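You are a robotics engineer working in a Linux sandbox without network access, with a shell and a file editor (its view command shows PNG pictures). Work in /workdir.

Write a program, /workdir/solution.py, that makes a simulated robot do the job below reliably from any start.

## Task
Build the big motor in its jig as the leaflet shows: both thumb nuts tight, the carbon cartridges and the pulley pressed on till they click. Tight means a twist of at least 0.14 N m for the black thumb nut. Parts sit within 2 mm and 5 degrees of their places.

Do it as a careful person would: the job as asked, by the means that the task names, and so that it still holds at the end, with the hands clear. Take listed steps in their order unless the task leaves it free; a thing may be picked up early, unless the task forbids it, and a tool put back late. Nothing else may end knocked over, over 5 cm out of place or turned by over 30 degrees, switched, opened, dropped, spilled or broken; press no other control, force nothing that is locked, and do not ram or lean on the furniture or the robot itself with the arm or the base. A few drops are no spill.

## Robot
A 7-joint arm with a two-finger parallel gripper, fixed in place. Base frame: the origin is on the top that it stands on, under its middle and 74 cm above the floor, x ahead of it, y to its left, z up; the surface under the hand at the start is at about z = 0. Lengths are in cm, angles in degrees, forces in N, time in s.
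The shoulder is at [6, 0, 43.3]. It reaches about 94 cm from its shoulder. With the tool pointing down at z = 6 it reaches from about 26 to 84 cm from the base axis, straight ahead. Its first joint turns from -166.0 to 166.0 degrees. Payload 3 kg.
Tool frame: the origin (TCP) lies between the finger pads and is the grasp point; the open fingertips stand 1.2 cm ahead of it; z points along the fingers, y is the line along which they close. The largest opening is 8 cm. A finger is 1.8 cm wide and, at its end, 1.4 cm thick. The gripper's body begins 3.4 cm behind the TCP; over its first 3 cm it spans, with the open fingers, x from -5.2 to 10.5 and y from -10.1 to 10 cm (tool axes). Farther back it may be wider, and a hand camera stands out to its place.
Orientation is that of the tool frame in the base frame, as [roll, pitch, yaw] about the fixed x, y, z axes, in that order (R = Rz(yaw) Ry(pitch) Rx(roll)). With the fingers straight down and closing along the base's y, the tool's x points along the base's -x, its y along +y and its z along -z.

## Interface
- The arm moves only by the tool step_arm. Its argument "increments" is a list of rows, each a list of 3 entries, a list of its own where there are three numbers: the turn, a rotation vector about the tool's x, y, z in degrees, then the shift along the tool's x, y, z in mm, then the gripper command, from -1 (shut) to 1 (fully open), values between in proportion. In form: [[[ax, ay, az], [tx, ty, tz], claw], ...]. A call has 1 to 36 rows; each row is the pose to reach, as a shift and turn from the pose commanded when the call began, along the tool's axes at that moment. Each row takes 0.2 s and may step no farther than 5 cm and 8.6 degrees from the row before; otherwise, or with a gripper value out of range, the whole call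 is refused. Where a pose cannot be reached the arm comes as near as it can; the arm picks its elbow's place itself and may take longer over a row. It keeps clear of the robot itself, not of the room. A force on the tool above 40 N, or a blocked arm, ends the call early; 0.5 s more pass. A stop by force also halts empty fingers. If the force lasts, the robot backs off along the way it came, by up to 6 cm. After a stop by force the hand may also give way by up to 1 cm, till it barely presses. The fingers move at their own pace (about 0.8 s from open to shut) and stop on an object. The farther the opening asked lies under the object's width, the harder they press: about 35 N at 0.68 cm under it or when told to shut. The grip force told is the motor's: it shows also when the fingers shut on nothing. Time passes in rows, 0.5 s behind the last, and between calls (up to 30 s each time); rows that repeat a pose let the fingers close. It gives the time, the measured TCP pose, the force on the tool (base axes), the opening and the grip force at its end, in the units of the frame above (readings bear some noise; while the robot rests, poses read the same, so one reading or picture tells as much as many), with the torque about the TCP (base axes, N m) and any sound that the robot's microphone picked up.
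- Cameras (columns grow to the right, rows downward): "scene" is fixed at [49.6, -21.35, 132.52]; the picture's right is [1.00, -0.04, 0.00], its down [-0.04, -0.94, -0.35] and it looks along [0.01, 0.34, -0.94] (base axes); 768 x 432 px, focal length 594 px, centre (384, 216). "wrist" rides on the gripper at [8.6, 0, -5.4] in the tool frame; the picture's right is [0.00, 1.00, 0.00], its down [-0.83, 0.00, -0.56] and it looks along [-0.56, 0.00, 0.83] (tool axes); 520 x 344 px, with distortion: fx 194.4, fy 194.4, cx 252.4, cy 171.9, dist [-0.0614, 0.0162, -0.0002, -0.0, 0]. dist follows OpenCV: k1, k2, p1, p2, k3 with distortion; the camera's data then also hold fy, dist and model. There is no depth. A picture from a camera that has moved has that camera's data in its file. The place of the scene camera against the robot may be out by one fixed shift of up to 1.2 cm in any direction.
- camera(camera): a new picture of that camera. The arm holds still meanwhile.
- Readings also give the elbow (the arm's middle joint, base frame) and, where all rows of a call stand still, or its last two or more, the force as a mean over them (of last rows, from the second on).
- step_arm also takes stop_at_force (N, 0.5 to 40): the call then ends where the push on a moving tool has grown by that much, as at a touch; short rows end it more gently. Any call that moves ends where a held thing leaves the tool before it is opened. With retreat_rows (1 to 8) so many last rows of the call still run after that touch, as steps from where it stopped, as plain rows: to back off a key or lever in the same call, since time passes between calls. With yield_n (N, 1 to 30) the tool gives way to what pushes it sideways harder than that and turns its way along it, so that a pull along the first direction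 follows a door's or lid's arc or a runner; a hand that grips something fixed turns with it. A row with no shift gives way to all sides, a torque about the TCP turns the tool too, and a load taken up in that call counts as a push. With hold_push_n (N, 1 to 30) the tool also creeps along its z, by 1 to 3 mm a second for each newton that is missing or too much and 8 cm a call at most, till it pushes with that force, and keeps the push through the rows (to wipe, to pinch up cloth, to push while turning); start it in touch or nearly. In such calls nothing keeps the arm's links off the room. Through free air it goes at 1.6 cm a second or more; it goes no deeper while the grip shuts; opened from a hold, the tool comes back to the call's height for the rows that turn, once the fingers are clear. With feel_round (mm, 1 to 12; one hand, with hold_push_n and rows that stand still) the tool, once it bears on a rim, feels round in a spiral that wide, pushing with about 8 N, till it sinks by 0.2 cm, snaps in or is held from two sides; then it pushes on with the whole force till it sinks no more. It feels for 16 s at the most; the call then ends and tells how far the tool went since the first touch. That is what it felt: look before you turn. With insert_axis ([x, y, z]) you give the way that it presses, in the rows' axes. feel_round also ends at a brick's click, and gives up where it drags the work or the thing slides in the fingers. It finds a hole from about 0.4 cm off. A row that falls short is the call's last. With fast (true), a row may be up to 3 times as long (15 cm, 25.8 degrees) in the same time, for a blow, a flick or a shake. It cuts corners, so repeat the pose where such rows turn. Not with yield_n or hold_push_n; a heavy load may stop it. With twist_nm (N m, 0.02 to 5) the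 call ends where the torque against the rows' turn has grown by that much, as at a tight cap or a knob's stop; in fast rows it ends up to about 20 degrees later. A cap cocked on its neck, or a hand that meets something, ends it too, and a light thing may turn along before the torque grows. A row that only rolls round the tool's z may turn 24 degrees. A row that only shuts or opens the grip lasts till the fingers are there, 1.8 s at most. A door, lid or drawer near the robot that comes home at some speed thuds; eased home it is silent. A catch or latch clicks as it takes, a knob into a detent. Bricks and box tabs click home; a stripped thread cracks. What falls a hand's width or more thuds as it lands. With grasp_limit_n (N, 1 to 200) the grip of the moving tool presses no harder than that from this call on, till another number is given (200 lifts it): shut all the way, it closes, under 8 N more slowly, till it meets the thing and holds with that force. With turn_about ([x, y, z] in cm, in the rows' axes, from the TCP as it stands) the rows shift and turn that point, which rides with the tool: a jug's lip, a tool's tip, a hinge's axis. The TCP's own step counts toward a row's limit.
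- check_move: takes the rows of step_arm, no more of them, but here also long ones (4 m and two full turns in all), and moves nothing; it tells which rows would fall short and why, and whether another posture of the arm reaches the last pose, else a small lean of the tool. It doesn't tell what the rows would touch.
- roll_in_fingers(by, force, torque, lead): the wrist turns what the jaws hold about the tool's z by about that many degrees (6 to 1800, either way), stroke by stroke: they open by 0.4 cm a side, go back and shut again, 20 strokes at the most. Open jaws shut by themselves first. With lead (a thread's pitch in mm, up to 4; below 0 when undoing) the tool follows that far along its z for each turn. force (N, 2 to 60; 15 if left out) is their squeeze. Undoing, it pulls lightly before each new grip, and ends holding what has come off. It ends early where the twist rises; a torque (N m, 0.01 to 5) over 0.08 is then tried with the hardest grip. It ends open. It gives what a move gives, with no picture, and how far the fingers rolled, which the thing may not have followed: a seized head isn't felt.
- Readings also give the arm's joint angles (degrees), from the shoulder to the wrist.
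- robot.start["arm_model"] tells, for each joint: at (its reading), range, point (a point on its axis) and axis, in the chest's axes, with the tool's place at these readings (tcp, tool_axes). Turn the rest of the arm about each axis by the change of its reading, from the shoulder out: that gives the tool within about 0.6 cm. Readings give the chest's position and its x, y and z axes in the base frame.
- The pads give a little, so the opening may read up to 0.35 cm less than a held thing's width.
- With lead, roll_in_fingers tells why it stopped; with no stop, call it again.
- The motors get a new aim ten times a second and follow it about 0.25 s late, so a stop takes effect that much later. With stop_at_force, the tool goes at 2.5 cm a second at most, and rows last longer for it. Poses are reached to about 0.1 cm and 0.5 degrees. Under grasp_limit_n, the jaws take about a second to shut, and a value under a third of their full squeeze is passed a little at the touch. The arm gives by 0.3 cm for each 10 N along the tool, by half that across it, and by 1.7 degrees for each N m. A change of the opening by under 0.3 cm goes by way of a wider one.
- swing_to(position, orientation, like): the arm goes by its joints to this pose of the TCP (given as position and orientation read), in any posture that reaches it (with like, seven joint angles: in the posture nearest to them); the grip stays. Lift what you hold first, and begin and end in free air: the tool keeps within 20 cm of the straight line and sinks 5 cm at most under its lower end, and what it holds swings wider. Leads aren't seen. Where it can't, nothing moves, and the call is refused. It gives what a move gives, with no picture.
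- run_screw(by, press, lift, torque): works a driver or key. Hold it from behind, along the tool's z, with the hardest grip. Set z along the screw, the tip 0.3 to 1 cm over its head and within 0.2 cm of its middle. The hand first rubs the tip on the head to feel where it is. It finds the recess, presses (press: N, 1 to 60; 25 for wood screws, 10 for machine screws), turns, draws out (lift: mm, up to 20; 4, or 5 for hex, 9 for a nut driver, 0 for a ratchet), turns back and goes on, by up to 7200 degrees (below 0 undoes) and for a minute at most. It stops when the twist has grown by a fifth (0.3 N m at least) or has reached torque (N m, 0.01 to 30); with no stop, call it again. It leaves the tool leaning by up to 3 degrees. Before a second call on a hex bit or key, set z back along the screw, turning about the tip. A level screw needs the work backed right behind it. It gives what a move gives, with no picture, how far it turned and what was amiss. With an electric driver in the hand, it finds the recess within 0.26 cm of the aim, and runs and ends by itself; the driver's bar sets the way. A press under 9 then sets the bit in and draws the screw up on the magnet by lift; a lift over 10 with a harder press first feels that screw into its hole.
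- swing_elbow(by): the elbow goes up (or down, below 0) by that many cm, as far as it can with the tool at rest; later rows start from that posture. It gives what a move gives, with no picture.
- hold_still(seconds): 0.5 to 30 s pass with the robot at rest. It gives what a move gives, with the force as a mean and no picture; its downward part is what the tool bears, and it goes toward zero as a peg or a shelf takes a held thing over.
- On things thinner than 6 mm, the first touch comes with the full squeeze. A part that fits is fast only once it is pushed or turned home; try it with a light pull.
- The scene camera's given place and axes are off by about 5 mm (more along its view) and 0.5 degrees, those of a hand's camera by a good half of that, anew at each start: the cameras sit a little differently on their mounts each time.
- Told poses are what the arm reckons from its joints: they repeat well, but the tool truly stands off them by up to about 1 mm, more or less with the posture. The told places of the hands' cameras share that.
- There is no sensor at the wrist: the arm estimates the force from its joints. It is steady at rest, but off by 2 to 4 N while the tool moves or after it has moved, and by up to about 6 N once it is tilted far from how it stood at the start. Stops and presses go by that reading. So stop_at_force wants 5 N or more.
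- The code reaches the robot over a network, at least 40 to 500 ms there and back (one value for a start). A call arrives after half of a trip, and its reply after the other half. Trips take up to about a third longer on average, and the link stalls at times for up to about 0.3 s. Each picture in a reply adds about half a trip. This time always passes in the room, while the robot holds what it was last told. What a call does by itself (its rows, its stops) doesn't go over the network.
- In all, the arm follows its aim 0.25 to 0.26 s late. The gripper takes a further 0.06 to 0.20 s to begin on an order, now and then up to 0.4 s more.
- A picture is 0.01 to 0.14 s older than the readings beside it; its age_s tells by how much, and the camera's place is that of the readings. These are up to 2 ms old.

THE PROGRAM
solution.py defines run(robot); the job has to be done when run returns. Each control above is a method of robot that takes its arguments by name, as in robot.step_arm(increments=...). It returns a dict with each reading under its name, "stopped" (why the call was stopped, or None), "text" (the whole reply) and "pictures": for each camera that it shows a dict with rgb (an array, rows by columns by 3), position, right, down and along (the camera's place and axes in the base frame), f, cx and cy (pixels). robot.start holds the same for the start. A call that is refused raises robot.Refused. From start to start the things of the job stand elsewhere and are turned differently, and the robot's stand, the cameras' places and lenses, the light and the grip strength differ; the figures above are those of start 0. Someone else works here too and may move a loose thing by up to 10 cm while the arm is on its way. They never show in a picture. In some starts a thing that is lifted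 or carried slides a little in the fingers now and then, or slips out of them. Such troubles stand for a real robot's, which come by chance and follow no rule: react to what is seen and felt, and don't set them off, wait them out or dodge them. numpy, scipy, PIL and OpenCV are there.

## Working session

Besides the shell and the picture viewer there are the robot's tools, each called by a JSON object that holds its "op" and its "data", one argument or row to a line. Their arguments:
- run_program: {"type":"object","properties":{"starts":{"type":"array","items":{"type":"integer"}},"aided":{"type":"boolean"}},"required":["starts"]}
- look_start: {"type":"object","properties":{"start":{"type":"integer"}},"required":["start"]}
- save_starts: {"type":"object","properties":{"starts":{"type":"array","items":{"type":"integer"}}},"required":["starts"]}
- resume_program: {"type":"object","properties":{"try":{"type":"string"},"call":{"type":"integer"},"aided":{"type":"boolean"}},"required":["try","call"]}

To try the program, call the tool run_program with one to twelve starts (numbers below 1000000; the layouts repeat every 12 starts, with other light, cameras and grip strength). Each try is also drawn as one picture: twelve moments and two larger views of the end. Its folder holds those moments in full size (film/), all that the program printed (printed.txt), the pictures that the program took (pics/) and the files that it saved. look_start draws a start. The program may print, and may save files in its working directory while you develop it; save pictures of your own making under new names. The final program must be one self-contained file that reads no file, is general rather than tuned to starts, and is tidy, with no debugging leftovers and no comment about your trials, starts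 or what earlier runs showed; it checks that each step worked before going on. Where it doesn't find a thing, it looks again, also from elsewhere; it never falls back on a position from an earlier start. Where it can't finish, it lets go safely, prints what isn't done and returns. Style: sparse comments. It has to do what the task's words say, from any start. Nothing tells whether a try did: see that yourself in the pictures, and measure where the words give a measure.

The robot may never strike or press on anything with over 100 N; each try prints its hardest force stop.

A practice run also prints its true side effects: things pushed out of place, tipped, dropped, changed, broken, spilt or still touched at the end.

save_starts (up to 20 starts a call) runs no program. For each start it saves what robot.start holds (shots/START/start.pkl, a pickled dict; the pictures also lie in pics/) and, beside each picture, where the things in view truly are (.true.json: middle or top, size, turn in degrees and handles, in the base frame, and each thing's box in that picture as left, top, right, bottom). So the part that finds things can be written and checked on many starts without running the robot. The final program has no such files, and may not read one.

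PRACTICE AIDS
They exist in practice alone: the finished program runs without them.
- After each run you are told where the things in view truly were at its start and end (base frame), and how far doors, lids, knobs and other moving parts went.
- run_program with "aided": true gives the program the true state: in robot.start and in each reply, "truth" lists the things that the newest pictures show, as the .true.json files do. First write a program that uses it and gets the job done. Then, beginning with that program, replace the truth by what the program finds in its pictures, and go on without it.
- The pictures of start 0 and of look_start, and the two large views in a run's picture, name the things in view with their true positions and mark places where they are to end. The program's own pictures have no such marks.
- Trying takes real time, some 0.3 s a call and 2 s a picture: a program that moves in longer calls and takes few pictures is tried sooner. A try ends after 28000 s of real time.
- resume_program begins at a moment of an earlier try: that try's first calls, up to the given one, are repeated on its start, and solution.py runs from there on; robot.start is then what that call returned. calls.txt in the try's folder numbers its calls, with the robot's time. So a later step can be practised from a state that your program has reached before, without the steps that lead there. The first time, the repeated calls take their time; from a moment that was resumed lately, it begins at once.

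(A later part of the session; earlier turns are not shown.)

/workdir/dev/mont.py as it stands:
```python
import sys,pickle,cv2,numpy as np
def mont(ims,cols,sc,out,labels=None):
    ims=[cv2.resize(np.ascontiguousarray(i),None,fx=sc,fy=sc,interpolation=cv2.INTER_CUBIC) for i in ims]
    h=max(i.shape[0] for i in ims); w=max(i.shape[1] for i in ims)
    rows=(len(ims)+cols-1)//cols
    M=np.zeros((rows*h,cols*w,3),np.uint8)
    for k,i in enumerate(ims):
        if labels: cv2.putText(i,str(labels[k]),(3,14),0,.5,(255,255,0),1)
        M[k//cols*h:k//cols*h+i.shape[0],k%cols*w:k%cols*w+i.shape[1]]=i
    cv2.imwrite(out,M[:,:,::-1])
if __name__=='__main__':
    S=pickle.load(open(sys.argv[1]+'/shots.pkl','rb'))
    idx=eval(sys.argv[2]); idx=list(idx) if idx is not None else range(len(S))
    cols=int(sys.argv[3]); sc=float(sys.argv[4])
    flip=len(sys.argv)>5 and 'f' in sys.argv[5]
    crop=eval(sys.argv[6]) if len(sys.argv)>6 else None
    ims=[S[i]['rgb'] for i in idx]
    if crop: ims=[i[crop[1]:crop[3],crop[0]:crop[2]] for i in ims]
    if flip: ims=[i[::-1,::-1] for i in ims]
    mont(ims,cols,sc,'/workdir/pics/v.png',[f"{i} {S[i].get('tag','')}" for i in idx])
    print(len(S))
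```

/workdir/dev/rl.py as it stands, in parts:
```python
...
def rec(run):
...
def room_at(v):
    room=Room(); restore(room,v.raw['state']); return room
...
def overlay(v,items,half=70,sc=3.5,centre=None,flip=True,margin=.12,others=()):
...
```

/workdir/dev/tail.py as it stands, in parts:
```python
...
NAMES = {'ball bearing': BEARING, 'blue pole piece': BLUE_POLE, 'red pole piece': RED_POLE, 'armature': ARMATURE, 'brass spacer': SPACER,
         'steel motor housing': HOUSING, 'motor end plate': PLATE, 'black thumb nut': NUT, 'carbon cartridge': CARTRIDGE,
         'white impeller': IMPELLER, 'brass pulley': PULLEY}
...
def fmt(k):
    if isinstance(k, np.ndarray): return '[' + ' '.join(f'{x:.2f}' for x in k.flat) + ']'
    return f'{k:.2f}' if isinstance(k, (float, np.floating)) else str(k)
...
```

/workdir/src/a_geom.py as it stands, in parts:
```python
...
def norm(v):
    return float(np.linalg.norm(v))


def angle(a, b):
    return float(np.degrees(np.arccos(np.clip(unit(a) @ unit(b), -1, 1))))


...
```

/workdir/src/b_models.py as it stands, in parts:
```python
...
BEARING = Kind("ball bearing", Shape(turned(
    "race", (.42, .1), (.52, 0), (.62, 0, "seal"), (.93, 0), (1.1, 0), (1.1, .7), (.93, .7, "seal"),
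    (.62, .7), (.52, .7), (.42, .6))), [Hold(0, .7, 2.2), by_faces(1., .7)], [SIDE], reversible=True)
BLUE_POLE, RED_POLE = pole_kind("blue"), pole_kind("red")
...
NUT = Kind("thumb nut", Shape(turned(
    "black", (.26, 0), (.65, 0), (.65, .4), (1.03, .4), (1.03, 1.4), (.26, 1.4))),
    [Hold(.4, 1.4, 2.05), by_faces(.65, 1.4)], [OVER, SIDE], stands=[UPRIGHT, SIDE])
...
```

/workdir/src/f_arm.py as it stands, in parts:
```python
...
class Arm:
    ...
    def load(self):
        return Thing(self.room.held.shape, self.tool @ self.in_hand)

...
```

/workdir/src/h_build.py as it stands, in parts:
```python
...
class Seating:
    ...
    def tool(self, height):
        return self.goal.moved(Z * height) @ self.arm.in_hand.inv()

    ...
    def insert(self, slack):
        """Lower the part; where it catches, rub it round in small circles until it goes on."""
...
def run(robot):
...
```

View /workdir/pics/v.png

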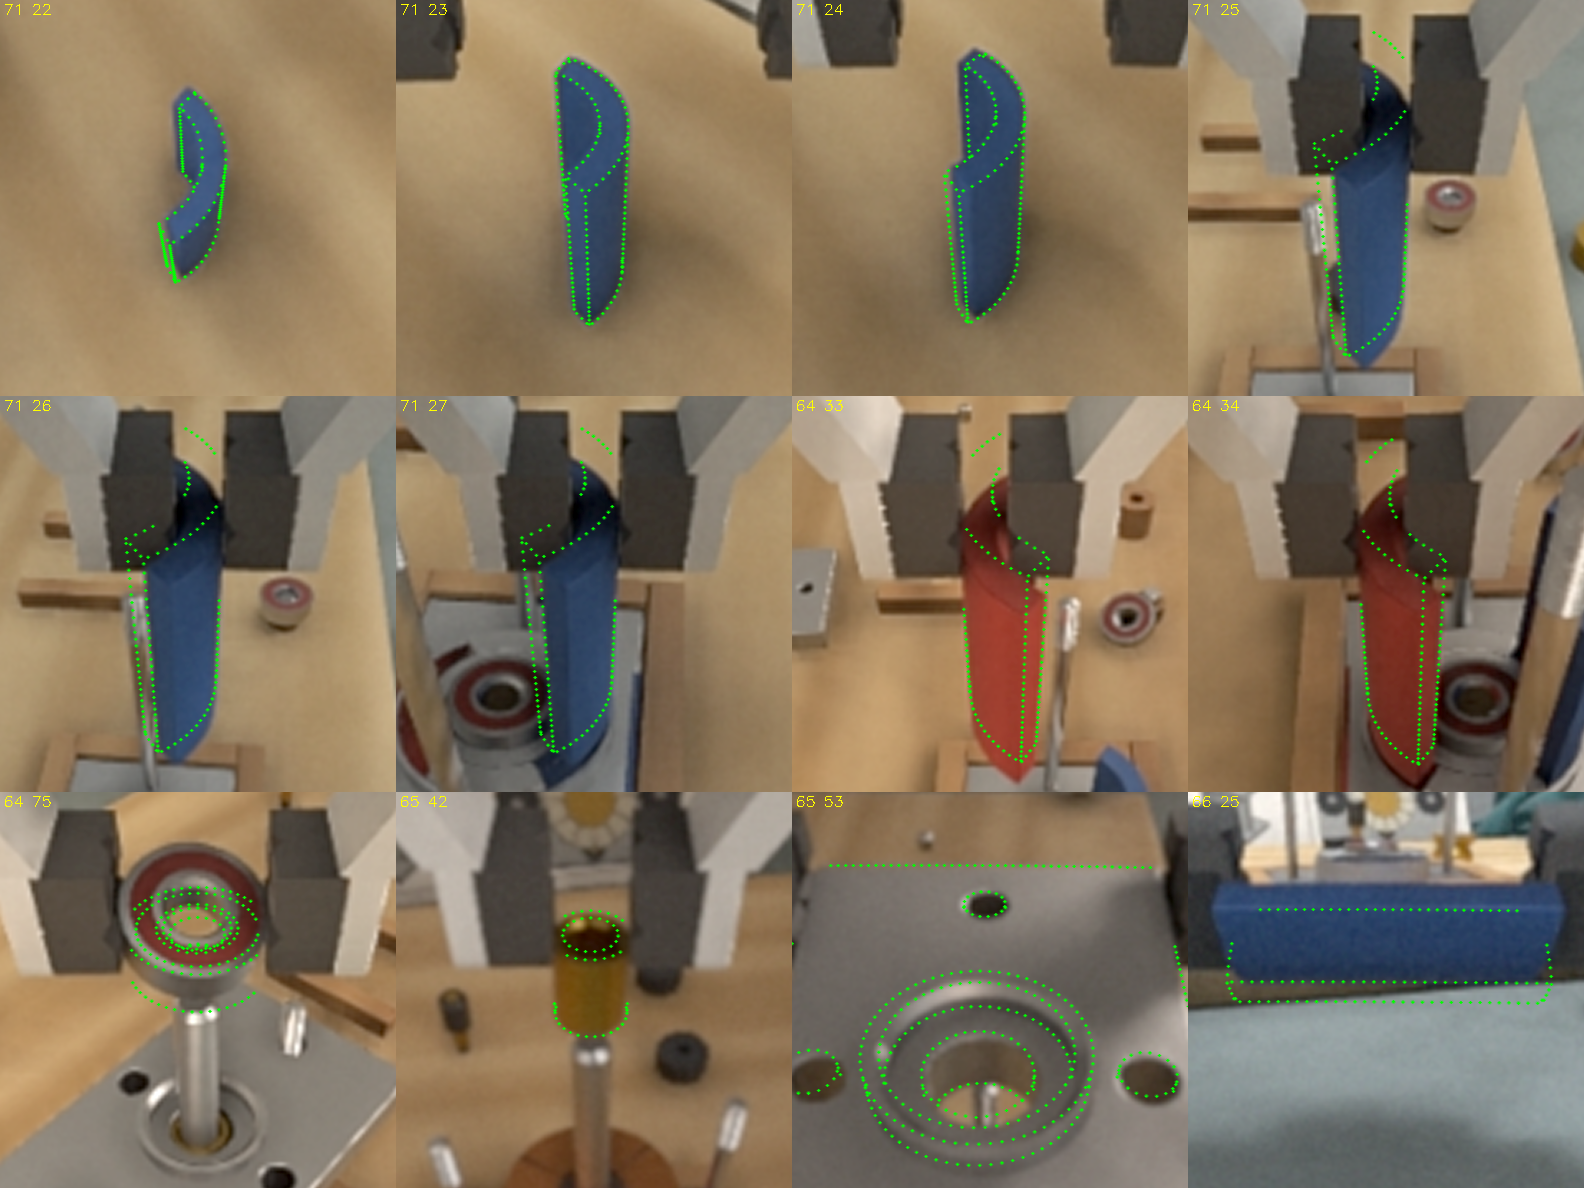

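```bash
cd /workdir; f=runs/023_start64/log.txt; sed -n '/STEP 0 /,/STEP 1 /p' $f | cut -c1-190 | head -40; echo ...; sed -n '/STEP 7 /,/STEP 10 /p' $f | grep -v "anchor\|slide\|shaft" | cut -c1-200 | head -70
```

```text
STEP 0 lower bearing call 62 t 75.70 cpu 17.59 MB 261 [56, 11, 8, 148, -16, 40, -12] #15
 exam [-0.04 0.03 0.01] tilt 0.01 q 0.94 h 0.64 0.64 133 last [0.00 -0.00 0.00] #16
 plan True w 2.20 ov 0.39 lean -0.01 0.02 lean 0.00 3.43 [51.01 20.50 3.04] #16
 exam [0.00 0.02 0.03] tilt 0.00 q 0.84 h 0.65 0.63 174 last [0.00 0.01 0.00] #17
 grip [-0.07 -0.04 0.01] 2.10 2.20 [1.60 1.00 0.10] #17
   STOPPED stopped in row 7: the held thing left the tool; the commanded pose is now the measured one #17
TROUBLE the ball bearing slipped out of the fingers 112.10 stopped in row 7: the held thing left the tool; the commanded pose is now the measured one [26.4, 26.4, -5.7, 127.7, 6.4, 26.4, -24
TROUBLE clearing Trouble('the ball bearing slipped out of the fingers')  #17
TROUBLE clearing Trouble('the ball bearing slipped out of the fingers')  #17
TROUBLE clearing Trouble('the ball bearing slipped out of the fingers')  #17
STEP 0 lower bearing call 77 t 116.50 cpu 19.55 MB 261 [26, 26, -6, 128, 6, 26, -24] #17
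 exam [0.07 0.01 0.00] tilt 0.02 q 0.71 h 0.63 0.62 132 last [-0.00 0.00 0.00] #18
 plan True w 2.20 ov 0.39 lean 0.02 0.00 lean 0.00 3.58 [51.01 20.50 3.04] #18
 exam [-0.02 0.02 0.01] tilt 0.03 q 0.62 h 0.66 0.74 172 last [-0.00 0.00 0.00] #19
 grip [0.05 0.01 0.02] 2.10 2.20 [-0.30 0.10 -0.90] #19
 inhand 0.57 [-0.05 -0.03 -0.04] [0.01 -0.74 0.00] 0.60 [-0.02 -0.03 -0.08] [0.06 -1.12 0.00] w 2.10 #20
 anchor [-0.01 -0.01 0.01] 0.18 #20
 inhand 0.61 [0.17 -0.01 0.08] [0.00 0.25 -0.01] 0.62 [0.15 -0.00 0.11] [-0.03 0.68 -0.01] w 2.10 #21
 anchor [0.02 -0.01 -0.05] -0.04 #21
  stop 0.14 [-0.80 -1.40 3.90] #21
 inhand 0.51 [-0.02 -0.00 -0.02] [-0.06 -0.55 -0.01] 0.56 [-0.15 0.00 0.02] [0.11 -7.61 0.04] w 2.10 #22
 anchor [-0.01 0.01 -0.05] -0.08 #22
  down? 0.16 0.40 #22
  press [0.00 -0.01 0.03] [0.70 -0.40 -0.10] #22
 verify 104 [-0.00 0.01 -0.00] 0.65 [0.06 -0.04 0.27] 0.64 [0.02 0.00 0.77] 0.42 q [0.00 0.00] #23
  TRUE [-0.02 0.00 0.11] 68.00 0 #23
STEP 1 blue pole piece call 119 t 176.00 cpu 22.90 MB 261 [10, 22, 13, 137, -13, 22, -106] #23
...
STEP 7 upper bearing call 446 t 635.20 cpu 49.07 MB 470 [-5, 25, 26, 137, -28, 23, 45] #71
 exam [-1.30 1.36 -1.38] tilt 21.67 q 0.68 h 0.58 0.58 123 last [-0.00 0.01 0.00] #72
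TROUBLE the ball bearing can't be gripped where it is 642.30 stops so far: 2, the hardest at 42 N [-11.0, 44.7, 29.8, 112.3, -62.7, 39.8, -56.2] #72
STEP 7 upper bearing call 454 t 671.80 cpu 72.52 MB 470 [-14, 38, 34, 115, -57, 42, -60] #72
 exam [0.25 -0.21 0.53] tilt 0.00 q 0.72 h 0.58 0.59 143 last [0.00 0.00 0.00] #73
 plan True w 2.20 ov 0.39 lean -0.00 0.51 lean 0.00 1.63 [51.01 20.50 9.54] #73
 exam [-0.17 -0.02 0.01] tilt 0.00 q 0.59 h 0.49 0.43 189 last [0.01 -0.01 0.00] #74
 grip [-0.01 -0.03 0.02] 2.17 2.20 [-0.10 0.40 0.70] #74
 inhand 0.35 [-0.05 -0.06 -0.01] [-0.12 0.71 -0.01] 0.40 [-0.20 -0.09 -0.03] [-0.19 -6.58 -0.04] w 2.16 #75
  stop 2.46 [0.60 0.30 0.80] #75
 inhand 0.28 [-0.10 0.00 -0.03] [-0.12 0.33 0.01] 0.29 [-0.10 0.00 -0.05] [-0.11 0.47 0.01] w 2.12 #76
  down? 2.44 0.40 #76
 inhand 0.38 [-0.08 0.06 -0.04] [0.12 -0.13 -0.02] 0.40 [-0.08 0.06 -0.05] [0.19 -1.44 -0.02] w 2.12 #77
  stop 2.54 [0.70 0.80 0.70] #77
 inhand 0.35 [0.01 0.01 0.01] [0.07 0.02 -0.01] 0.40 [-0.09 0.01 -0.07] [0.08 -10.03 0.00] w 2.12 #78
  down? 2.47 0.40 #78
 inhand 0.39 [-0.00 0.00 0.00] [-0.02 -0.03 0.00] 0.40 [-0.10 0.01 -0.05] [-0.05 -8.37 -0.01] w 2.12 #79
  stop 2.62 [1.20 1.60 0.80] #79
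 inhand 0.37 [0.02 0.02 0.01] [-0.06 -0.02 0.01] 0.42 [-0.10 -0.00 -0.09] [-0.07 -9.94 0.00] w 2.12 #80
  down? 2.49 0.40 #80
 inhand 0.39 [-0.02 -0.02 -0.01] [0.02 0.09 -0.00] 0.41 [-0.21 -0.02 -0.20] [0.02 -19.78 0.00] w 2.12 #81
  stop 2.60 [0.70 0.90 0.50] #81
 inhand 0.37 [0.00 0.01 0.01] [0.03 -0.17 -0.01] 0.41 [-0.19 0.01 -0.20] [0.02 -20.34 -0.01] w 2.12 #82
  down? 2.50 0.40 #82
TROUBLE the ball bearing doesn't go in 795.10 stops so far: 2, the hardest at 42 N [-4.3, 28.6, 23.6, 135.6, -33.3, 20.0, 8.2] #82
 inhand 0.36 [-0.02 -0.01 -0.01] [0.04 0.17 -0.01] 0.44 [-0.19 -0.02 -0.22] [0.01 -21.03 -0.02] w 2.12 #83
 put [-0.01 0.07 -0.12] [0.40 -0.50 -1.30] #83
STEP 7 upper bearing call 557 t 813.20 cpu 78.02 MB 470 [-3, 39, -2, 142, -47, -3, -4] #83
 exam [-0.08 -0.16 0.13] tilt 0.01 q 0.72 h 0.62 0.62 135 last [-0.00 0.00 0.00] #84
 plan True w 2.20 ov 0.39 lean 0.01 0.00 lean 0.00 1.63 [51.01 20.50 9.54] #84
 exam [-0.02 0.01 0.03] tilt 0.01 q 0.72 h 0.64 0.67 189 last [-0.01 0.00 0.00] #85
 grip [-0.00 -0.00 -0.02] 2.10 2.20 [0.60 0.50 1.20] #85
 inhand 0.57 [-0.01 0.01 -0.02] [0.05 0.07 0.00] 0.56 [0.01 0.01 -0.04] [0.07 0.22 0.00] w 2.10 #86
  stop 0.12 [1.90 1.30 1.10] #86
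 inhand 0.57 [0.00 0.00 -0.01] [0.07 0.30 0.02] 0.56 [0.14 -0.00 -0.10] [0.11 1.93 0.00] w 2.10 #87
  down? 0.12 0.40 #87
  press [0.06 0.02 0.07] [-0.20 0.10 1.10] #87
 verify 106 [-0.01 0.02 0.03] 0.56 [-0.05 -0.00 0.31] 0.43 [-0.02 0.02 0.81] 0.35 q [0.00 0.00] #88
  TRUE [-0.02 -0.10 0.11] 76.00 0 #88
STEP 8 first thumb nut call 599 t 875.80 cpu 80.97 MB 470 [-5, 24, 26, 136, -27, 24, 9] #88
 exam [0.01 -0.06 -0.00] tilt 0.00 q 0.87 h 0.61 0.61 66 last [0.00 -0.00 0.00] #89
 plan True w 2.05 ov 1.00 lean -0.00 0.60 lean 0.00 0.06 [47.71 20.50 9.84] #89
 exam [-0.00 -0.02 0.02] tilt 0.02 q 0.86 h 0.59 0.58 92 last [0.00 -0.00 0.00] #90
 grip [0.03 0.02 0.01] 1.90 2.05 [-0.30 0.40 -0.70] #90
 inhand 0.57 [-0.05 0.03 -0.05] [0.03 -0.81 0.01] 0.62 [-0.01 0.03 -0.10] [0.04 -0.96 0.01] w 1.90 #91
 inhand 0.59 [0.02 0.01 -0.02] [0.04 -0.27 0.01] 0.61 [0.07 0.01 -0.05] [0.06 -0.35 0.01] w 1.90 #92
  stop 0.08 [-0.50 -0.50 0.60] #92
 inhand 0.59 [0.02 -0.01 -0.02] [0.04 -0.64 0.02] 0.61 [0.05 -0.00 -0.04] [0.06 -1.00 0.02] w 1.90 #93
  down? 0.02 0.20 #93
 verify 78 [-0.01 -0.04 0.03] 0.51 [0.02 -0.06 0.40] 0.24 [0.03 -0.01 0.91] 0.27 q [0.55 0.39] #94
  TRUE [-0.02 0.00 0.06] -83.00 0 #94
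STEP 9 second thumb nut call 632 t 924.20 cpu 83.94 MB 470 [-6, 22, 28, 141, -28, 22, 16] #94
 exam [-0.01 -0.14 0.45] tilt 176.93 q 0.84 h 0.72 0.72 105 last [-0.00 -0.00 0.00] #95
 plan False w 2.05 ov 1.00 lean 50.69 5.68 lean -32.00 2.42 [46.16 1.90 1.40] #95
 gone thumb nut [78.41 7.78 1.13] -0.05 1.00 #96
 found thumb nut [78.40 7.90 0.64] 179.99 0.87 #98
 exam [-0.06 0.04 0.00] tilt 180.00 q 0.80 h 0.65 0.65 101 last [-0.00 0.00 0.00] #99
 plan False w 2.05 ov 0.84 lean 48.00 5.89 lean -32.00 2.42 [46.16 1.90 1.40] #99
 exam [0.02 -0.03 0.01] tilt 180.00 q 0.51 h 0.61 0.57 116 last [0.00 -0.01 0.00] #100
 grip [0.03 -0.10 0.06] 1.89 2.05 [1.00 -1.80 1.10] #100
 inhand 0.65 [0.03 0.04 -0.03] [0.07 0.18 0.73] 0.59 [0.10 0.04 -0.10] [0.07 -0.86 0.75] w 1.89 #101
 put [-0.02 0.02 -0.22] [-0.10 1.10 0.30] #101
 exam [0.06 -0.11 -0.21] tilt 90.00 q 0.78 h 0.60 0.60 95 last [0.00 -0.00 0.00] #102
 plan False w 2.05 ov 1.00 lean 42.00 4.94 lean -30.00 2.87 [46.39 2.31 0.14] #102
 exam [0.00 -0.01 0.00] tilt 90.00 q 0.81 h 0.60 0.62 114 last [-0.00 -0.00 0.00] #103
 grip [0.02 -0.03 -0.00] 1.89 2.05 [0.50 2.40 -1.20] #103
 inhand 0.67 [0.02 -0.02 0.01] [0.02 -0.17 -0.27] 0.65 [0.03 -0.02 0.00] [0.04 -0.28 -0.31] w 1.89 #104
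 put [0.02 -0.02 0.07] [1.40 1.40 1.60] #104
 exam [-0.04 -0.14 -0.27] tilt 0.00 q 0.81 h 0.60 0.60 67 last [0.00 -0.00 0.00] #105
 plan True w 2.05 ov 1.00 lean 0.00 0.00 lean 0.00 0.23 [54.31 20.50 9.84] #105
```

```bash
cd /workdir; cat > /tmp/a.py <<'E'
import sys; sys.path.insert(0,'/workdir/dev')
from rl import *
ims=[];lab=[]
def add(run,idx,kind,half=45,sc=4.4):
    V=rec(run)
    for i in idx:
        v=V[i]; r=room_at(V[i+1]); us=[u for u in v.raw['truth'] if NAMES.get(u['name']) is kind]
        ts=[t for t in r.parts if t.kind is kind and not t.fitted]
        if not ts: ts=[t for t in room_at(v).parts if t.kind is kind and not t.fitted]
        t=min(ts,key=lambda t:norm(t.middle-v.tool.p))
        print(run,i,fmt(t.middle),round(angle(t.pose.axis,Z)),[(u['centre'],u['tilt'],u['yaw']) for u in us if norm(u['centre']-t.middle)<8])
        ims.append(overlay(v,[(t.shape,t.pose)],half,sc,t.middle)); lab.append(f'{run[-2:]} {i}')
add('023_start64',(72,73,74),BEARING); add('023_start64',(95,96),NUT); add('023_start66',(22,23,24,26,27,28,29),BLUE_POLE)
mont(ims,4,1,'/workdir/pics/v.png',lab)
E
python3 /tmp/a.py;  sed -n '/STEP 1 /,$p' runs/023_start66/log.txt | cut -c1-190 | head -32
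```

```text
023_start64 72 [62.14 17.46 1.54] 22 [([62.3, 17.0, 2.6], 24, -21.0)]
023_start64 73 [62.48 17.16 2.10] 0 [([62.3, 17.0, 2.6], 24, -21.0)]
023_start64 74 [62.31 17.14 2.11] 0 [([62.3, 17.0, 2.6], 24, -21.0)]
023_start64 95 [78.41 7.78 1.13] 177 [([78.4, 7.9, 0.7], 180, -158.0)]
023_start64 96 [78.41 7.78 1.13] 177 [([78.4, 7.9, 0.7], 180, -158.0)]
023_start66 22 [22.24 11.68 0.77] 86 [([22.0, 11.5, 0.6], 90, -15.0)]
023_start66 23 [21.50 11.65 0.55] 90 [([22.0, 11.5, 0.6], 90, -15.0)]
023_start66 24 [21.63 11.77 0.60] 90 [([22.0, 11.5, 0.6], 90, -15.0)]
023_start66 26 [46.49 6.95 0.57] 90 [([46.5, 7.0, 0.6], 90, -105.0)]
023_start66 27 [46.44 7.02 0.71] 90 [([46.5, 7.0, 0.6], 90, -105.0)]
023_start66 28 [46.46 7.02 0.54] 90 [([46.5, 7.0, 0.6], 90, -105.0)]
023_start66 29 [46.48 7.00 0.73] 90 [([46.5, 7.0, 0.6], 90, -105.0)]
STEP 1 blue pole piece call 105 t 142.10 cpu 27.88 MB 261 [8, 26, 19, 132, -20, 25, 4] #21
 exam [-1.25 -3.51 -3.09] tilt 86.28 q 0.64 h 0.61 0.61 125 last [0.01 -0.00 0.00] #22
 plan False w 4.20 ov 1.76 lean -27.79 3.50 lean -24.00 1.61 [48.57 6.92 -0.82] #22
 exam [-0.37 -0.29 -0.09] tilt 90.00 q 0.68 h 0.47 0.54 138 last [0.01 0.00 -0.00] #23
 plan False w 4.20 ov 1.56 lean -23.98 2.79 lean -24.00 1.61 [44.51 8.00 -0.82] #23
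 exam [1.24 4.17 0.05] tilt 90.00 q 0.63 h 0.47 0.48 141 last [-0.01 0.01 0.01] #24
 grip [0.01 -0.02 -0.02] 4.16 4.20 [2.90 2.20 -1.50] #24
 inhand 0.32 [0.12 -0.03 0.06] [-0.13 0.93 0.45] 0.46 [0.23 -0.02 0.07] [-0.01 11.17 0.42] w 4.16 #25
 put [0.02 -0.01 -0.19] [0.70 1.70 -0.20] #25
 exam [4.09 -1.15 0.09] tilt 89.99 q 0.85 h 0.62 0.62 105 last [-0.01 0.00 -0.00] #26
 plan False w 3.58 ov 0.56 lean -30.01 3.48 lean 60.00 7.84 [46.13 8.99 -0.04] #26
 exam [0.06 0.42 3.26] tilt 89.62 q 0.89 h 0.80 0.84 212 last [0.02 -0.01 0.00] #27
 plan False w 4.20 ov 1.16 lean 1.83 0.78 lean -12.00 1.48 [48.57 6.92 2.36] #27
 exam [-0.09 -0.36 -0.11] tilt 89.99 q 0.81 h 0.46 0.53 216 last [-0.01 0.00 -0.00] #28
 plan False w 3.58 ov 1.80 lean -30.01 3.28 lean 60.00 6.98 [46.95 5.93 -0.04] #28
 exam [-3.93 1.44 0.16] tilt 90.42 q 0.89 h 0.81 0.83 212 last [-0.01 0.00 -0.00] #29
 exam [0.05 -0.01 0.11] tilt 90.91 q 0.94 h 0.79 0.79 147 last [-0.00 -0.00 0.00] #30
 plan False w 4.20 ov 1.16 lean 3.33 0.91 lean -12.00 1.48 [48.57 6.92 2.36] #30
 exam [3.84 -1.50 -0.27] tilt 89.99 q 0.84 h 0.53 0.67 188 last [-0.03 0.02 -0.01] #31
 plan False w 3.58 ov 1.80 lean -30.01 3.32 lean 60.00 6.98 [46.95 5.93 -0.04] #31
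 exam [0.16 0.44 0.13] tilt 89.64 q 0.90 h 0.79 0.83 211 last [-0.01 0.00 -0.00] #32
 plan False w 4.20 ov 1.16 lean 2.27 0.86 lean -12.00 1.48 [48.57 6.92 2.36] #32
 exam [-0.12 -0.40 -0.11] tilt 89.99 q 0.82 h 0.51 0.60 216 last [-0.01 0.01 -0.00] #33
 exam [-3.87 1.43 0.32] tilt 91.59 q 0.92 h 0.78 0.78 148 last [-0.00 -0.00 0.00] #34
 plan False w 4.20 ov 1.16 lean 3.61 0.73 lean -12.00 1.48 [48.57 6.92 2.36] #34
 exam [3.86 -1.48 -0.33] tilt 89.99 q 0.85 h 0.54 0.65 188 last [-0.01 0.02 -0.01] #35
 plan False w 3.58 ov 1.80 lean -30.01 3.28 lean 60.00 6.98 [46.95 5.93 -0.04] #35
 exam [-3.91 1.53 0.13] tilt 90.43 q 0.90 h 0.79 0.85 210 last [0.01 -0.00 0.00] #36
 plan False w 4.20 ov 1.16 lean 1.95 0.80 lean -12.00 1.48 [48.57 6.92 2.36] #36
 exam [3.90 -1.53 -0.13] tilt 89.98 q 0.82 h 0.54 0.61 222 last [-0.01 0.01 -0.01] #37
 exam [0.02 -0.02 0.02] tilt 89.99 q 0.86 h 0.47 0.47 142 last [-0.00 -0.00 0.00] #38
 plan False w 3.58 ov 1.80 lean -30.01 3.16 lean 60.00 6.98 [46.95 5.93 -0.04] #38
```

View /workdir/pics/v.png

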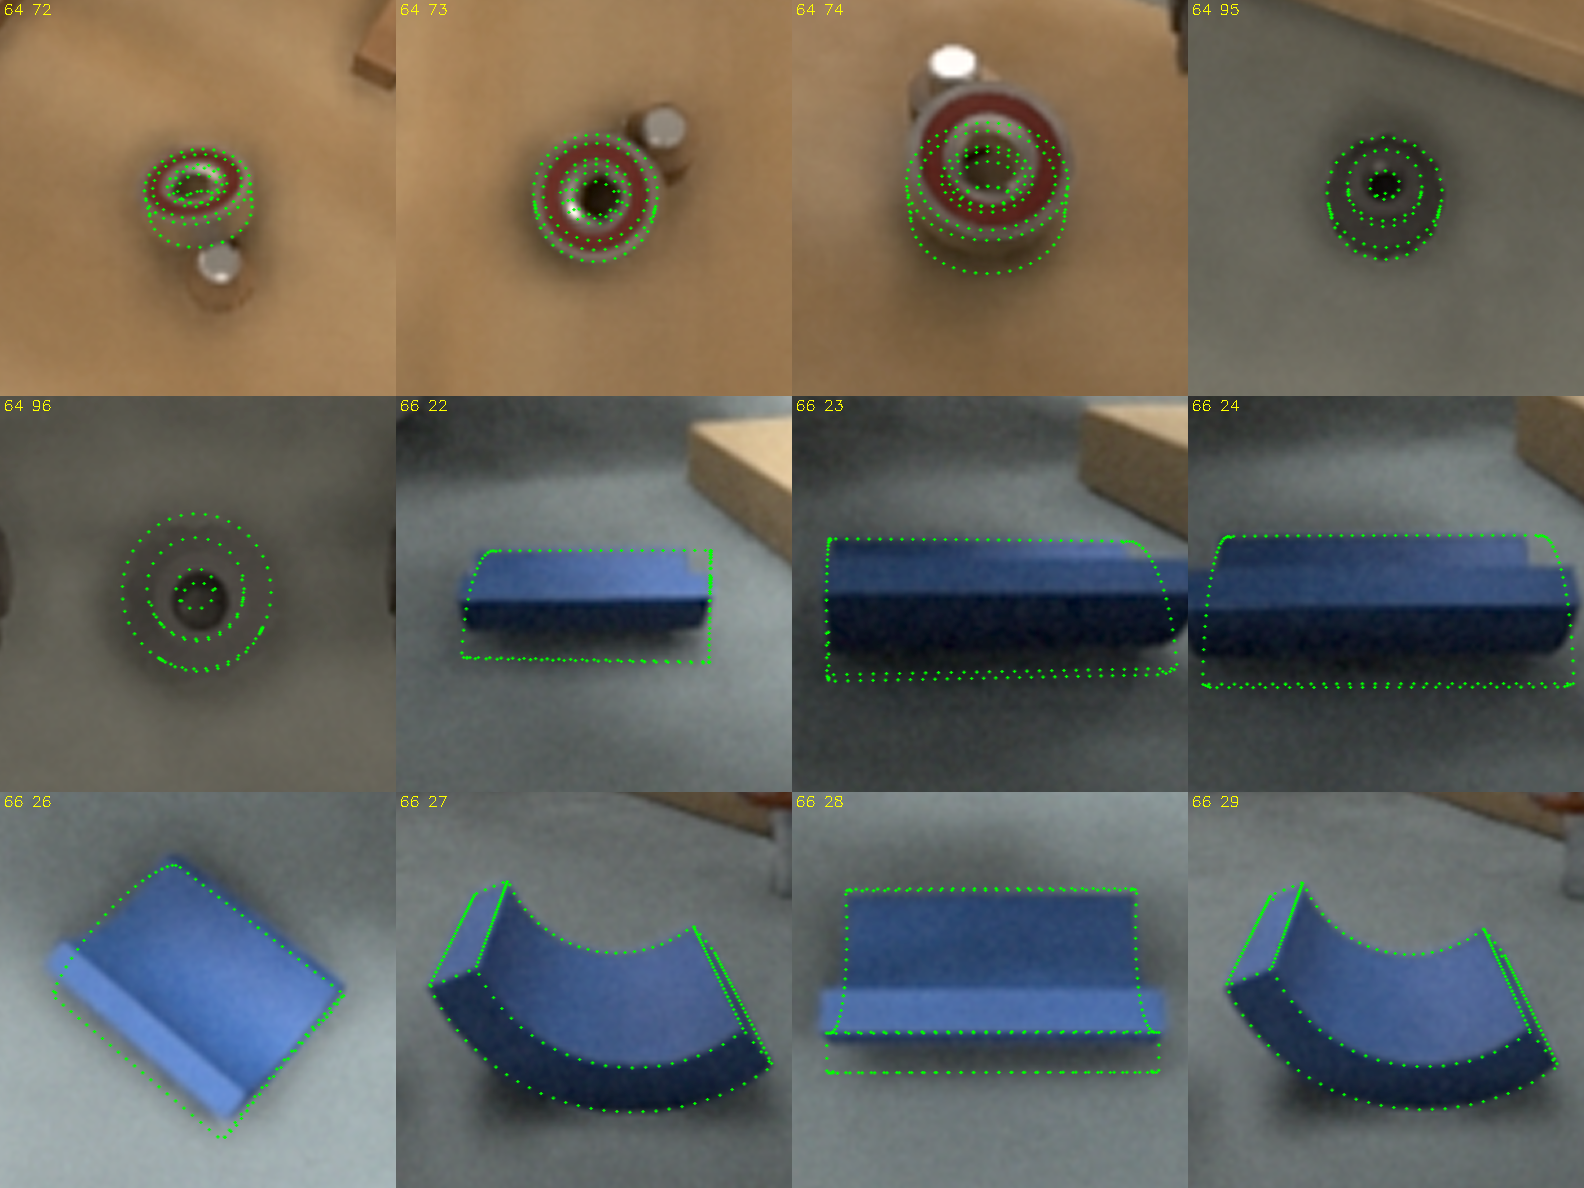

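```bash
cd /workdir; f=runs/023_start69/log.txt; sed -n '/STEP 0 /,/STEP 1 /p' $f | cut -c1-230 | head -9; echo ...; sed -n '/STEP 5 /,$p' $f | cut -c1-330 | head -24; echo; echo 71; sed -n '/STEP 12 /,/STEP 13 /p' runs/023_start71/log.txt | grep -v "anchor" | cut -c1-200 | head -12; echo 68;  sed -n '/STEP 0 /,/STEP 1 /p' runs/023_start68/log.txt | cut -c1-200 | head -9; echo 64; grep -B4 -A3 "didn't get" runs/023_start64/log.txt | cut -c1-330; grep -h "short\|swung" runs/023_*/log.txt | cut -c1-250
```

```text
STEP 0 lower bearing call 63 t 83.50 cpu 24.50 MB 260 [-30, 16, 56, 151, -29, 43, 8] #15
 exam [-0.01 0.07 0.43] tilt 2.91 q 0.93 h 0.79 0.79 139 last [-0.00 0.00 0.00] #16
 plan True w 2.20 ov 0.39 lean -2.91 0.18 lean 0.00 3.45 [47.04 -10.95 3.10] #16
 exam [0.02 -0.01 0.01] tilt 2.92 q 0.62 h 0.51 0.32 186 last [0.02 -0.01 0.00] #17
 grip [0.02 0.02 0.02] 0.00 2.20 [-0.70 -1.00 -0.20] #17
TROUBLE the fingers missed the ball bearing 127.00  [-3.8, 31.2, -17.1, 163.0, -41.0, -17.7, -14.0] #17
STEP 0 lower bearing call 79 t 133.50 cpu 26.23 MB 260 [-73, 2, 61, 169, 3, 17, -50] #17
 exam [-0.02 0.09 0.01] tilt 0.01 q 0.88 h 0.63 0.64 133 last [-0.00 0.00 0.00] #18
 plan True w 2.20 ov 0.39 lean -0.01 0.02 lean 0.00 3.45 [47.04 -10.95 3.10] #18
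...
STEP 5 housing call 316 t 501.50 cpu 46.76 MB 573 [-45, 17, 25, 150, -26, 17, -11] #53
 exam [3.26 1.05 2.63] tilt 90.00 q 0.55 h 0.32 0.32 169 last [0.00 0.00 -0.00] #54
TROUBLE the motor housing can't be gripped where it is 510.90  [-61.7, 28.4, 31.1, 163.3, -29.6, 43.0, -156.8] #54
STEP 5 housing call 324 t 519.50 cpu 48.08 MB 573 [-72, -3, 56, 169, 6, 60, -182] #54
 exam [0.09 -1.31 0.01] tilt 90.00 q 0.58 h 0.35 0.36 156 last [0.00 -0.00 -0.00] #55
 plan False w 5.30 ov 1.52 lean 60.00 10.73 lean -30.00 2.20 [42.79 -32.17 0.00] #55
   STOPPED stops so far: 1, the hardest at 52 N | stopped in row 27: the force on the tool passed its limit at 52 N (the readings are from after the stop); the commanded pose is now the measured one #55
TROUBLE the arm didn't get there (stopped in row 27: the force on the tool passed its limit at 52 N (the readings are from after the stop); the commanded pose is now the measured one) 530.90 stops so far: 1, the hardest at 52 N | stopped in row 27: the force on the tool passed its limit at 52 N (the readings are from after the s
STEP 5 housing call 333 t 536.90 cpu 49.08 MB 573 [-48, 15, 42, 164, -12, 65, 10] #55
 exam [-6.95 -0.79 0.00] tilt 89.99 q 0.59 h 0.50 0.50 155 last [-0.00 -0.01 -0.00] #56
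TROUBLE the motor housing can't be gripped where it is 544.80 stops so far: 1, the hardest at 52 N [-100.3, 25.6, 25.8, 160.9, -16.1, 43.1, -163.0] #56
STEP 5 housing call 341 t 552.20 cpu 49.59 MB 573 [-105, 1, 38, 166, 4, 59, -177] #56
TROUBLE the motor housing can't be gripped where it is 552.20 stops so far: 1, the hardest at 52 N [-104.8, 0.6, 38.3, 166.0, 4.3, 58.7, -177.3] #56
STEP 5 housing call 345 t 557.10 cpu 49.77 MB 573 [-105, 1, 38, 166, 4, 59, -177] #56
 gone motor housing [8.22 0.15 2.65] 0.02 0.72 #57
 found motor housing [16.45 3.28 2.65] 89.99 0.30 #57
 exam [-5.27 1.17 -2.12] tilt 1.04 q 0.24 h 0.71 0.71 198 last [-0.00 -0.00 -0.00] #58
TROUBLE the motor housing can't be gripped where it is 571.40 stops so far: 1, the hardest at 52 N [-76.5, 33.9, 35.0, 162.1, -21.6, 37.5, -149.2] #58
STEP 5 housing call 357 t 579.50 cpu 53.34 MB 573 [-100, -3, 77, 168, 22, 58, -178] #58
 exam [-0.08 -3.96 2.13] tilt 90.00 q 0.46 h 0.34 0.35 202 last [-0.00 -0.02 0.00] #59
TROUBLE the motor housing can't be gripped where it is 581.50 stops so far: 1, the hardest at 52 N [-72.0, 32.4, 36.8, 163.3, -27.5, 40.7, -149.2] #59
END call 365 cpu 54.47 MB 573 #59

71
STEP 12 first carbon cartridge call 704 t 1224.50 cpu 69.48 MB 411 [34, 24, -14, 135, 14, 22, 46] #99
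 exam [-1.62 -0.01 0.00] tilt 78.00 q 0.59 h 0.52 0.53 55 last [0.00 -0.00 -0.00] #100
TROUBLE the carbon cartridge can't be gripped where it is 1232.30  [24.7, 27.2, -10.4, 140.9, -116.1, 2.6, -35.6] #100
STEP 12 first carbon cartridge call 712 t 1240.60 cpu 70.81 MB 411 [34, 14, -21, 153, -82, 1, -72] #100
 exam [-0.00 0.03 -0.05] tilt 0.02 q 0.93 h 0.73 0.73 59 last [-0.00 0.00 0.00] #101
 plan True w 1.20 ov 0.90 lean 0.02 0.00 lean 0.00 2.34 [51.02 17.51 7.80] #101
 exam [0.04 -0.04 0.01] tilt 0.03 q 0.83 h 0.71 0.77 93 last [0.00 -0.00 0.00] #102
 grip [-0.05 -0.01 0.01] 1.05 1.20 [0.20 1.00 -0.10] #102
 inhand 0.62 [0.00 0.02 -0.01] [0.20 0.16 0.00] 0.63 [0.01 0.02 -0.02] [0.31 0.16 -0.00] w 1.05 #103
 inhand 0.60 [0.01 0.01 -0.01] [0.04 0.21 0.00] 0.61 [0.03 0.01 -0.02] [0.09 0.24 -0.00] w 1.05 #104
  stop 0.45 [1.70 1.10 -1.50] #104
 inhand 0.50 [0.03 0.01 0.01] [0.05 -0.25 -0.01] 0.51 [0.03 0.01 0.00] [0.05 -0.60 -0.01] w 1.09 #105
68
STEP 0 lower bearing call 140 t 78.40 cpu 99.95 MB 283 [-55, 59, 77, 144, -67, 74, 34] #15
 gone red pole piece [29.10 -5.92 0.61] -0.12 0.82 #16
 found red pole piece [28.25 -5.25 1.69] 90.00 0.35 #16
 exam [-0.24 0.60 -0.80] tilt 0.00 q 0.68 h 0.51 0.50 110 last [-0.00 -0.03 -0.00] #16
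 plan True w 2.20 ov 0.39 lean 0.00 0.27 lean 0.00 3.45 [47.28 -10.82 3.14] #16
 gone blue pole piece [44.89 -19.55 3.95] 0.07 0.86 #17
 found blue pole piece [45.26 -19.17 3.49] 90.00 0.26 #17
 exam [0.08 -0.50 1.37] tilt 42.06 q 0.61 h 0.44 0.46 188 last [-0.01 -0.01 0.00] #17
 plan False w 2.20 ov 0.66 lean -18.81 1.79 lean 14.00 1.47 [45.02 -29.86 0.23] #17
64
 grip [-0.03 0.00 -0.01] 1.98 2.05 [-0.60 1.10 -0.10] #106
  short 14.82 7.33 out of reach, approached as far as the arm can: row 5 (row 5: joint 5, 6 at its end (1 is at the shoulder); short by 1.2 cm and 1.0 degrees) | stops so far: 2, the hardest at 42 N [-2.4, 35.0, 15.4, 113.7, 163.3, -33.0, -202.8] #106
  short 13.71 6.54 out of reach, approached as far as the arm can: row 2 (row 2: joint 5, 6 at its end (1 is at the shoulder); short by 2.5 cm and 1.0 degrees) | stops so far: 2, the hardest at 42 N [-1.3, 35.1, 15.6, 113.1, 163.2, -32.6, -200.8] #106
  short 15.40 9.48 out of reach, approached as far as the arm can: row 1 (row 1: joint 5, 6 at its end (1 is at the shoulder); short by 1.1 cm and 1.0 degrees) | stops so far: 2, the hardest at 42 N [-6.8, 22.1, 23.5, 120.1, 163.0, -33.0, -197.1] #106
TROUBLE the arm didn't get there (out of reach) 1060.70 out of reach, approached as far as the arm can: row 1 (row 1: joint 5, 6 at its end (1 is at the shoulder); short by 1.1 cm and 1.0 degrees) | stops so far: 2, the hardest at 42 N [-6.8, 22.1, 23.5, 120.1, 163.0, -33.0, -197.1] #106
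 inhand 0.55 [0.03 0.03 -0.02] [0.00 -0.42 -0.00] 0.60 [0.08 0.03 -0.06] [-0.02 -0.93 -0.00] w 1.98 #107
 put [0.01 -0.06 0.05] [0.60 -0.10 0.20] #107
STEP 9 second thumb nut call 726 t 1076.40 cpu 90.36 MB 470 [-9, 49, 21, 117, 133, -22, -176] #107
  short 14.82 7.33 out of reach, approached as far as the arm can: row 5 (row 5: joint 5, 6 at its end (1 is at the shoulder); short by 1.2 cm and 1.0 degrees) | stops so far: 2, the hardest at 42 N [-2.4, 35.0, 15.4, 113.7, 163.3, -33.0, -202.8] #10
  short 13.71 6.54 out of reach, approached as far as the arm can: row 2 (row 2: joint 5, 6 at its end (1 is at the shoulder); short by 2.5 cm and 1.0 degrees) | stops so far: 2, the hardest at 42 N [-1.3, 35.1, 15.6, 113.1, 163.2, -32.6, -200.8] #10
  short 15.40 9.48 out of reach, approached as far as the arm can: row 1 (row 1: joint 5, 6 at its end (1 is at the shoulder); short by 1.1 cm and 1.0 degrees) | stops so far: 2, the hardest at 42 N [-6.8, 22.1, 23.5, 120.1, 163.0, -33.0, -197.1] #10
TROUBLE the arm didn't get there (out of reach) 1060.70 out of reach, approached as far as the arm can: row 1 (row 1: joint 5, 6 at its end (1 is at the shoulder); short by 1.1 cm and 1.0 degrees) | stops so far: 2, the hardest at 42 N [-6.8, 22.1, 2
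```

```bash
cd /workdir; cat > /tmp/a.py <<'E'
import sys; sys.path.insert(0,'/workdir/dev')
from rl import *
st=pickle.load(open('/workdir/shots/2/start.pkl','rb')); print(st['arm_model']['range'])
V=rec('023_start66'); 
for i in (28,30,31):
    t=[t for t in room_at(V[i]).parts if t.kind is BLUE_POLE][0]; print(i,fmt(t.pose.R[2]),fmt(t.middle))
for run in ('023_start69',):
    V=rec(run)
    ims=[V[i].rgb[::-1,::-1] for i in (16,17,18,53,54,55,56,57,58)]
    mont(ims,3,1,'/workdir/pics/v.png',[str(i) for i in (16,17,18,53,54,55,56,57,58)])
E
python3 /tmp/a.py; grep -h "^STEP" runs/023_start69/log.txt runs/023_start71/log.txt | sed 's/call.*MB [0-9]*//' | cut -c1-90
```

```text
[[-164.0, 164.0], [-99.0, 99.0], [-164.0, 164.0], [6.0, 174.0], [-164.0, 164.0], [-33.0, 179.0], [-209.0, 119.0]]
28 [-0.24 -0.97 0.01] [46.44 7.02 0.71]
30 [0.25 -0.97 -0.01] [46.48 7.00 0.73]
31 [0.26 -0.96 -0.02] [46.51 6.98 0.83]
STEP 0 lower bearing  [-30, 16, 56, 151, -29, 43, 8] #15
STEP 0 lower bearing  [-73, 2, 61, 169, 3, 17, -50] #17
STEP 1 blue pole piece  [-49, 18, 28, 149, -29, 17, 12] #23
STEP 2 red pole piece  [-54, 16, 30, 152, -30, 12, 47] #33
STEP 3 armature  [-64, 23, 43, 146, -46, 22, 68] #42
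STEP 4 spacer  [-83, 34, 59, 145, -63, 33, -6] #48
STEP 5 housing  [-45, 17, 25, 150, -26, 17, -11] #53
STEP 5 housing  [-72, -3, 56, 169, 6, 60, -182] #54
STEP 5 housing  [-48, 15, 42, 164, -12, 65, 10] #55
STEP 5 housing  [-105, 1, 38, 166, 4, 59, -177] #56
STEP 5 housing  [-105, 1, 38, 166, 4, 59, -177] #56
STEP 5 housing  [-100, -3, 77, 168, 22, 58, -178] #58
STEP 0 lower bearing  [54, 7, 6, 156, -18, 36, -14] #15
STEP 1 blue pole piece  [-8, 22, 23, 140, -25, 21, -3] #21
STEP 1 blue pole piece  [-19, 37, 10, 135, -30, 9, -18] #35
STEP 2 red pole piece  [-7, 21, 21, 142, -18, 18, 29] #43
STEP 3 armature  [-7, 25, 25, 133, -12, 36, 30] #51
STEP 4 spacer  [-16, 39, 44, 119, -51, 73, -8] #57
STEP 5 housing  [-58, 60, 70, 134, -79, 56, 8] #66
STEP 6 end plate  [-2, 22, 19, 137, -20, 28, -16] #72
STEP 7 upper bearing  [16, 19, 2, 144, -13, 11, 30] #80
STEP 8 first thumb nut  [6, 20, 12, 141, -12, 20, -8] #85
STEP 9 second thumb nut  [10, 19, 10, 138, -13, 36, -9] #91
STEP 10 first thumb nut tight  [9, 23, 8, 135, -8, 22, -7] #97
STEP 11 second thumb nut tight  [27, 17, -6, 147, 7, 16, 36] #98
STEP 12 first carbon cartridge  [34, 24, -14, 135, 14, 22, 46] #99
STEP 12 first carbon cartridge  [34, 14, -21, 153, -82, 1, -72] #100
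STEP 13 second carbon cartridge  [52, 24, -26, 138, 27, 22, 82] #105
STEP 14 impeller  [6, 19, 10, 143, 10, 18, -84] #111
STEP 15 pulley  [-11, 23, 31, 150, 26, -8, -48] #116
```

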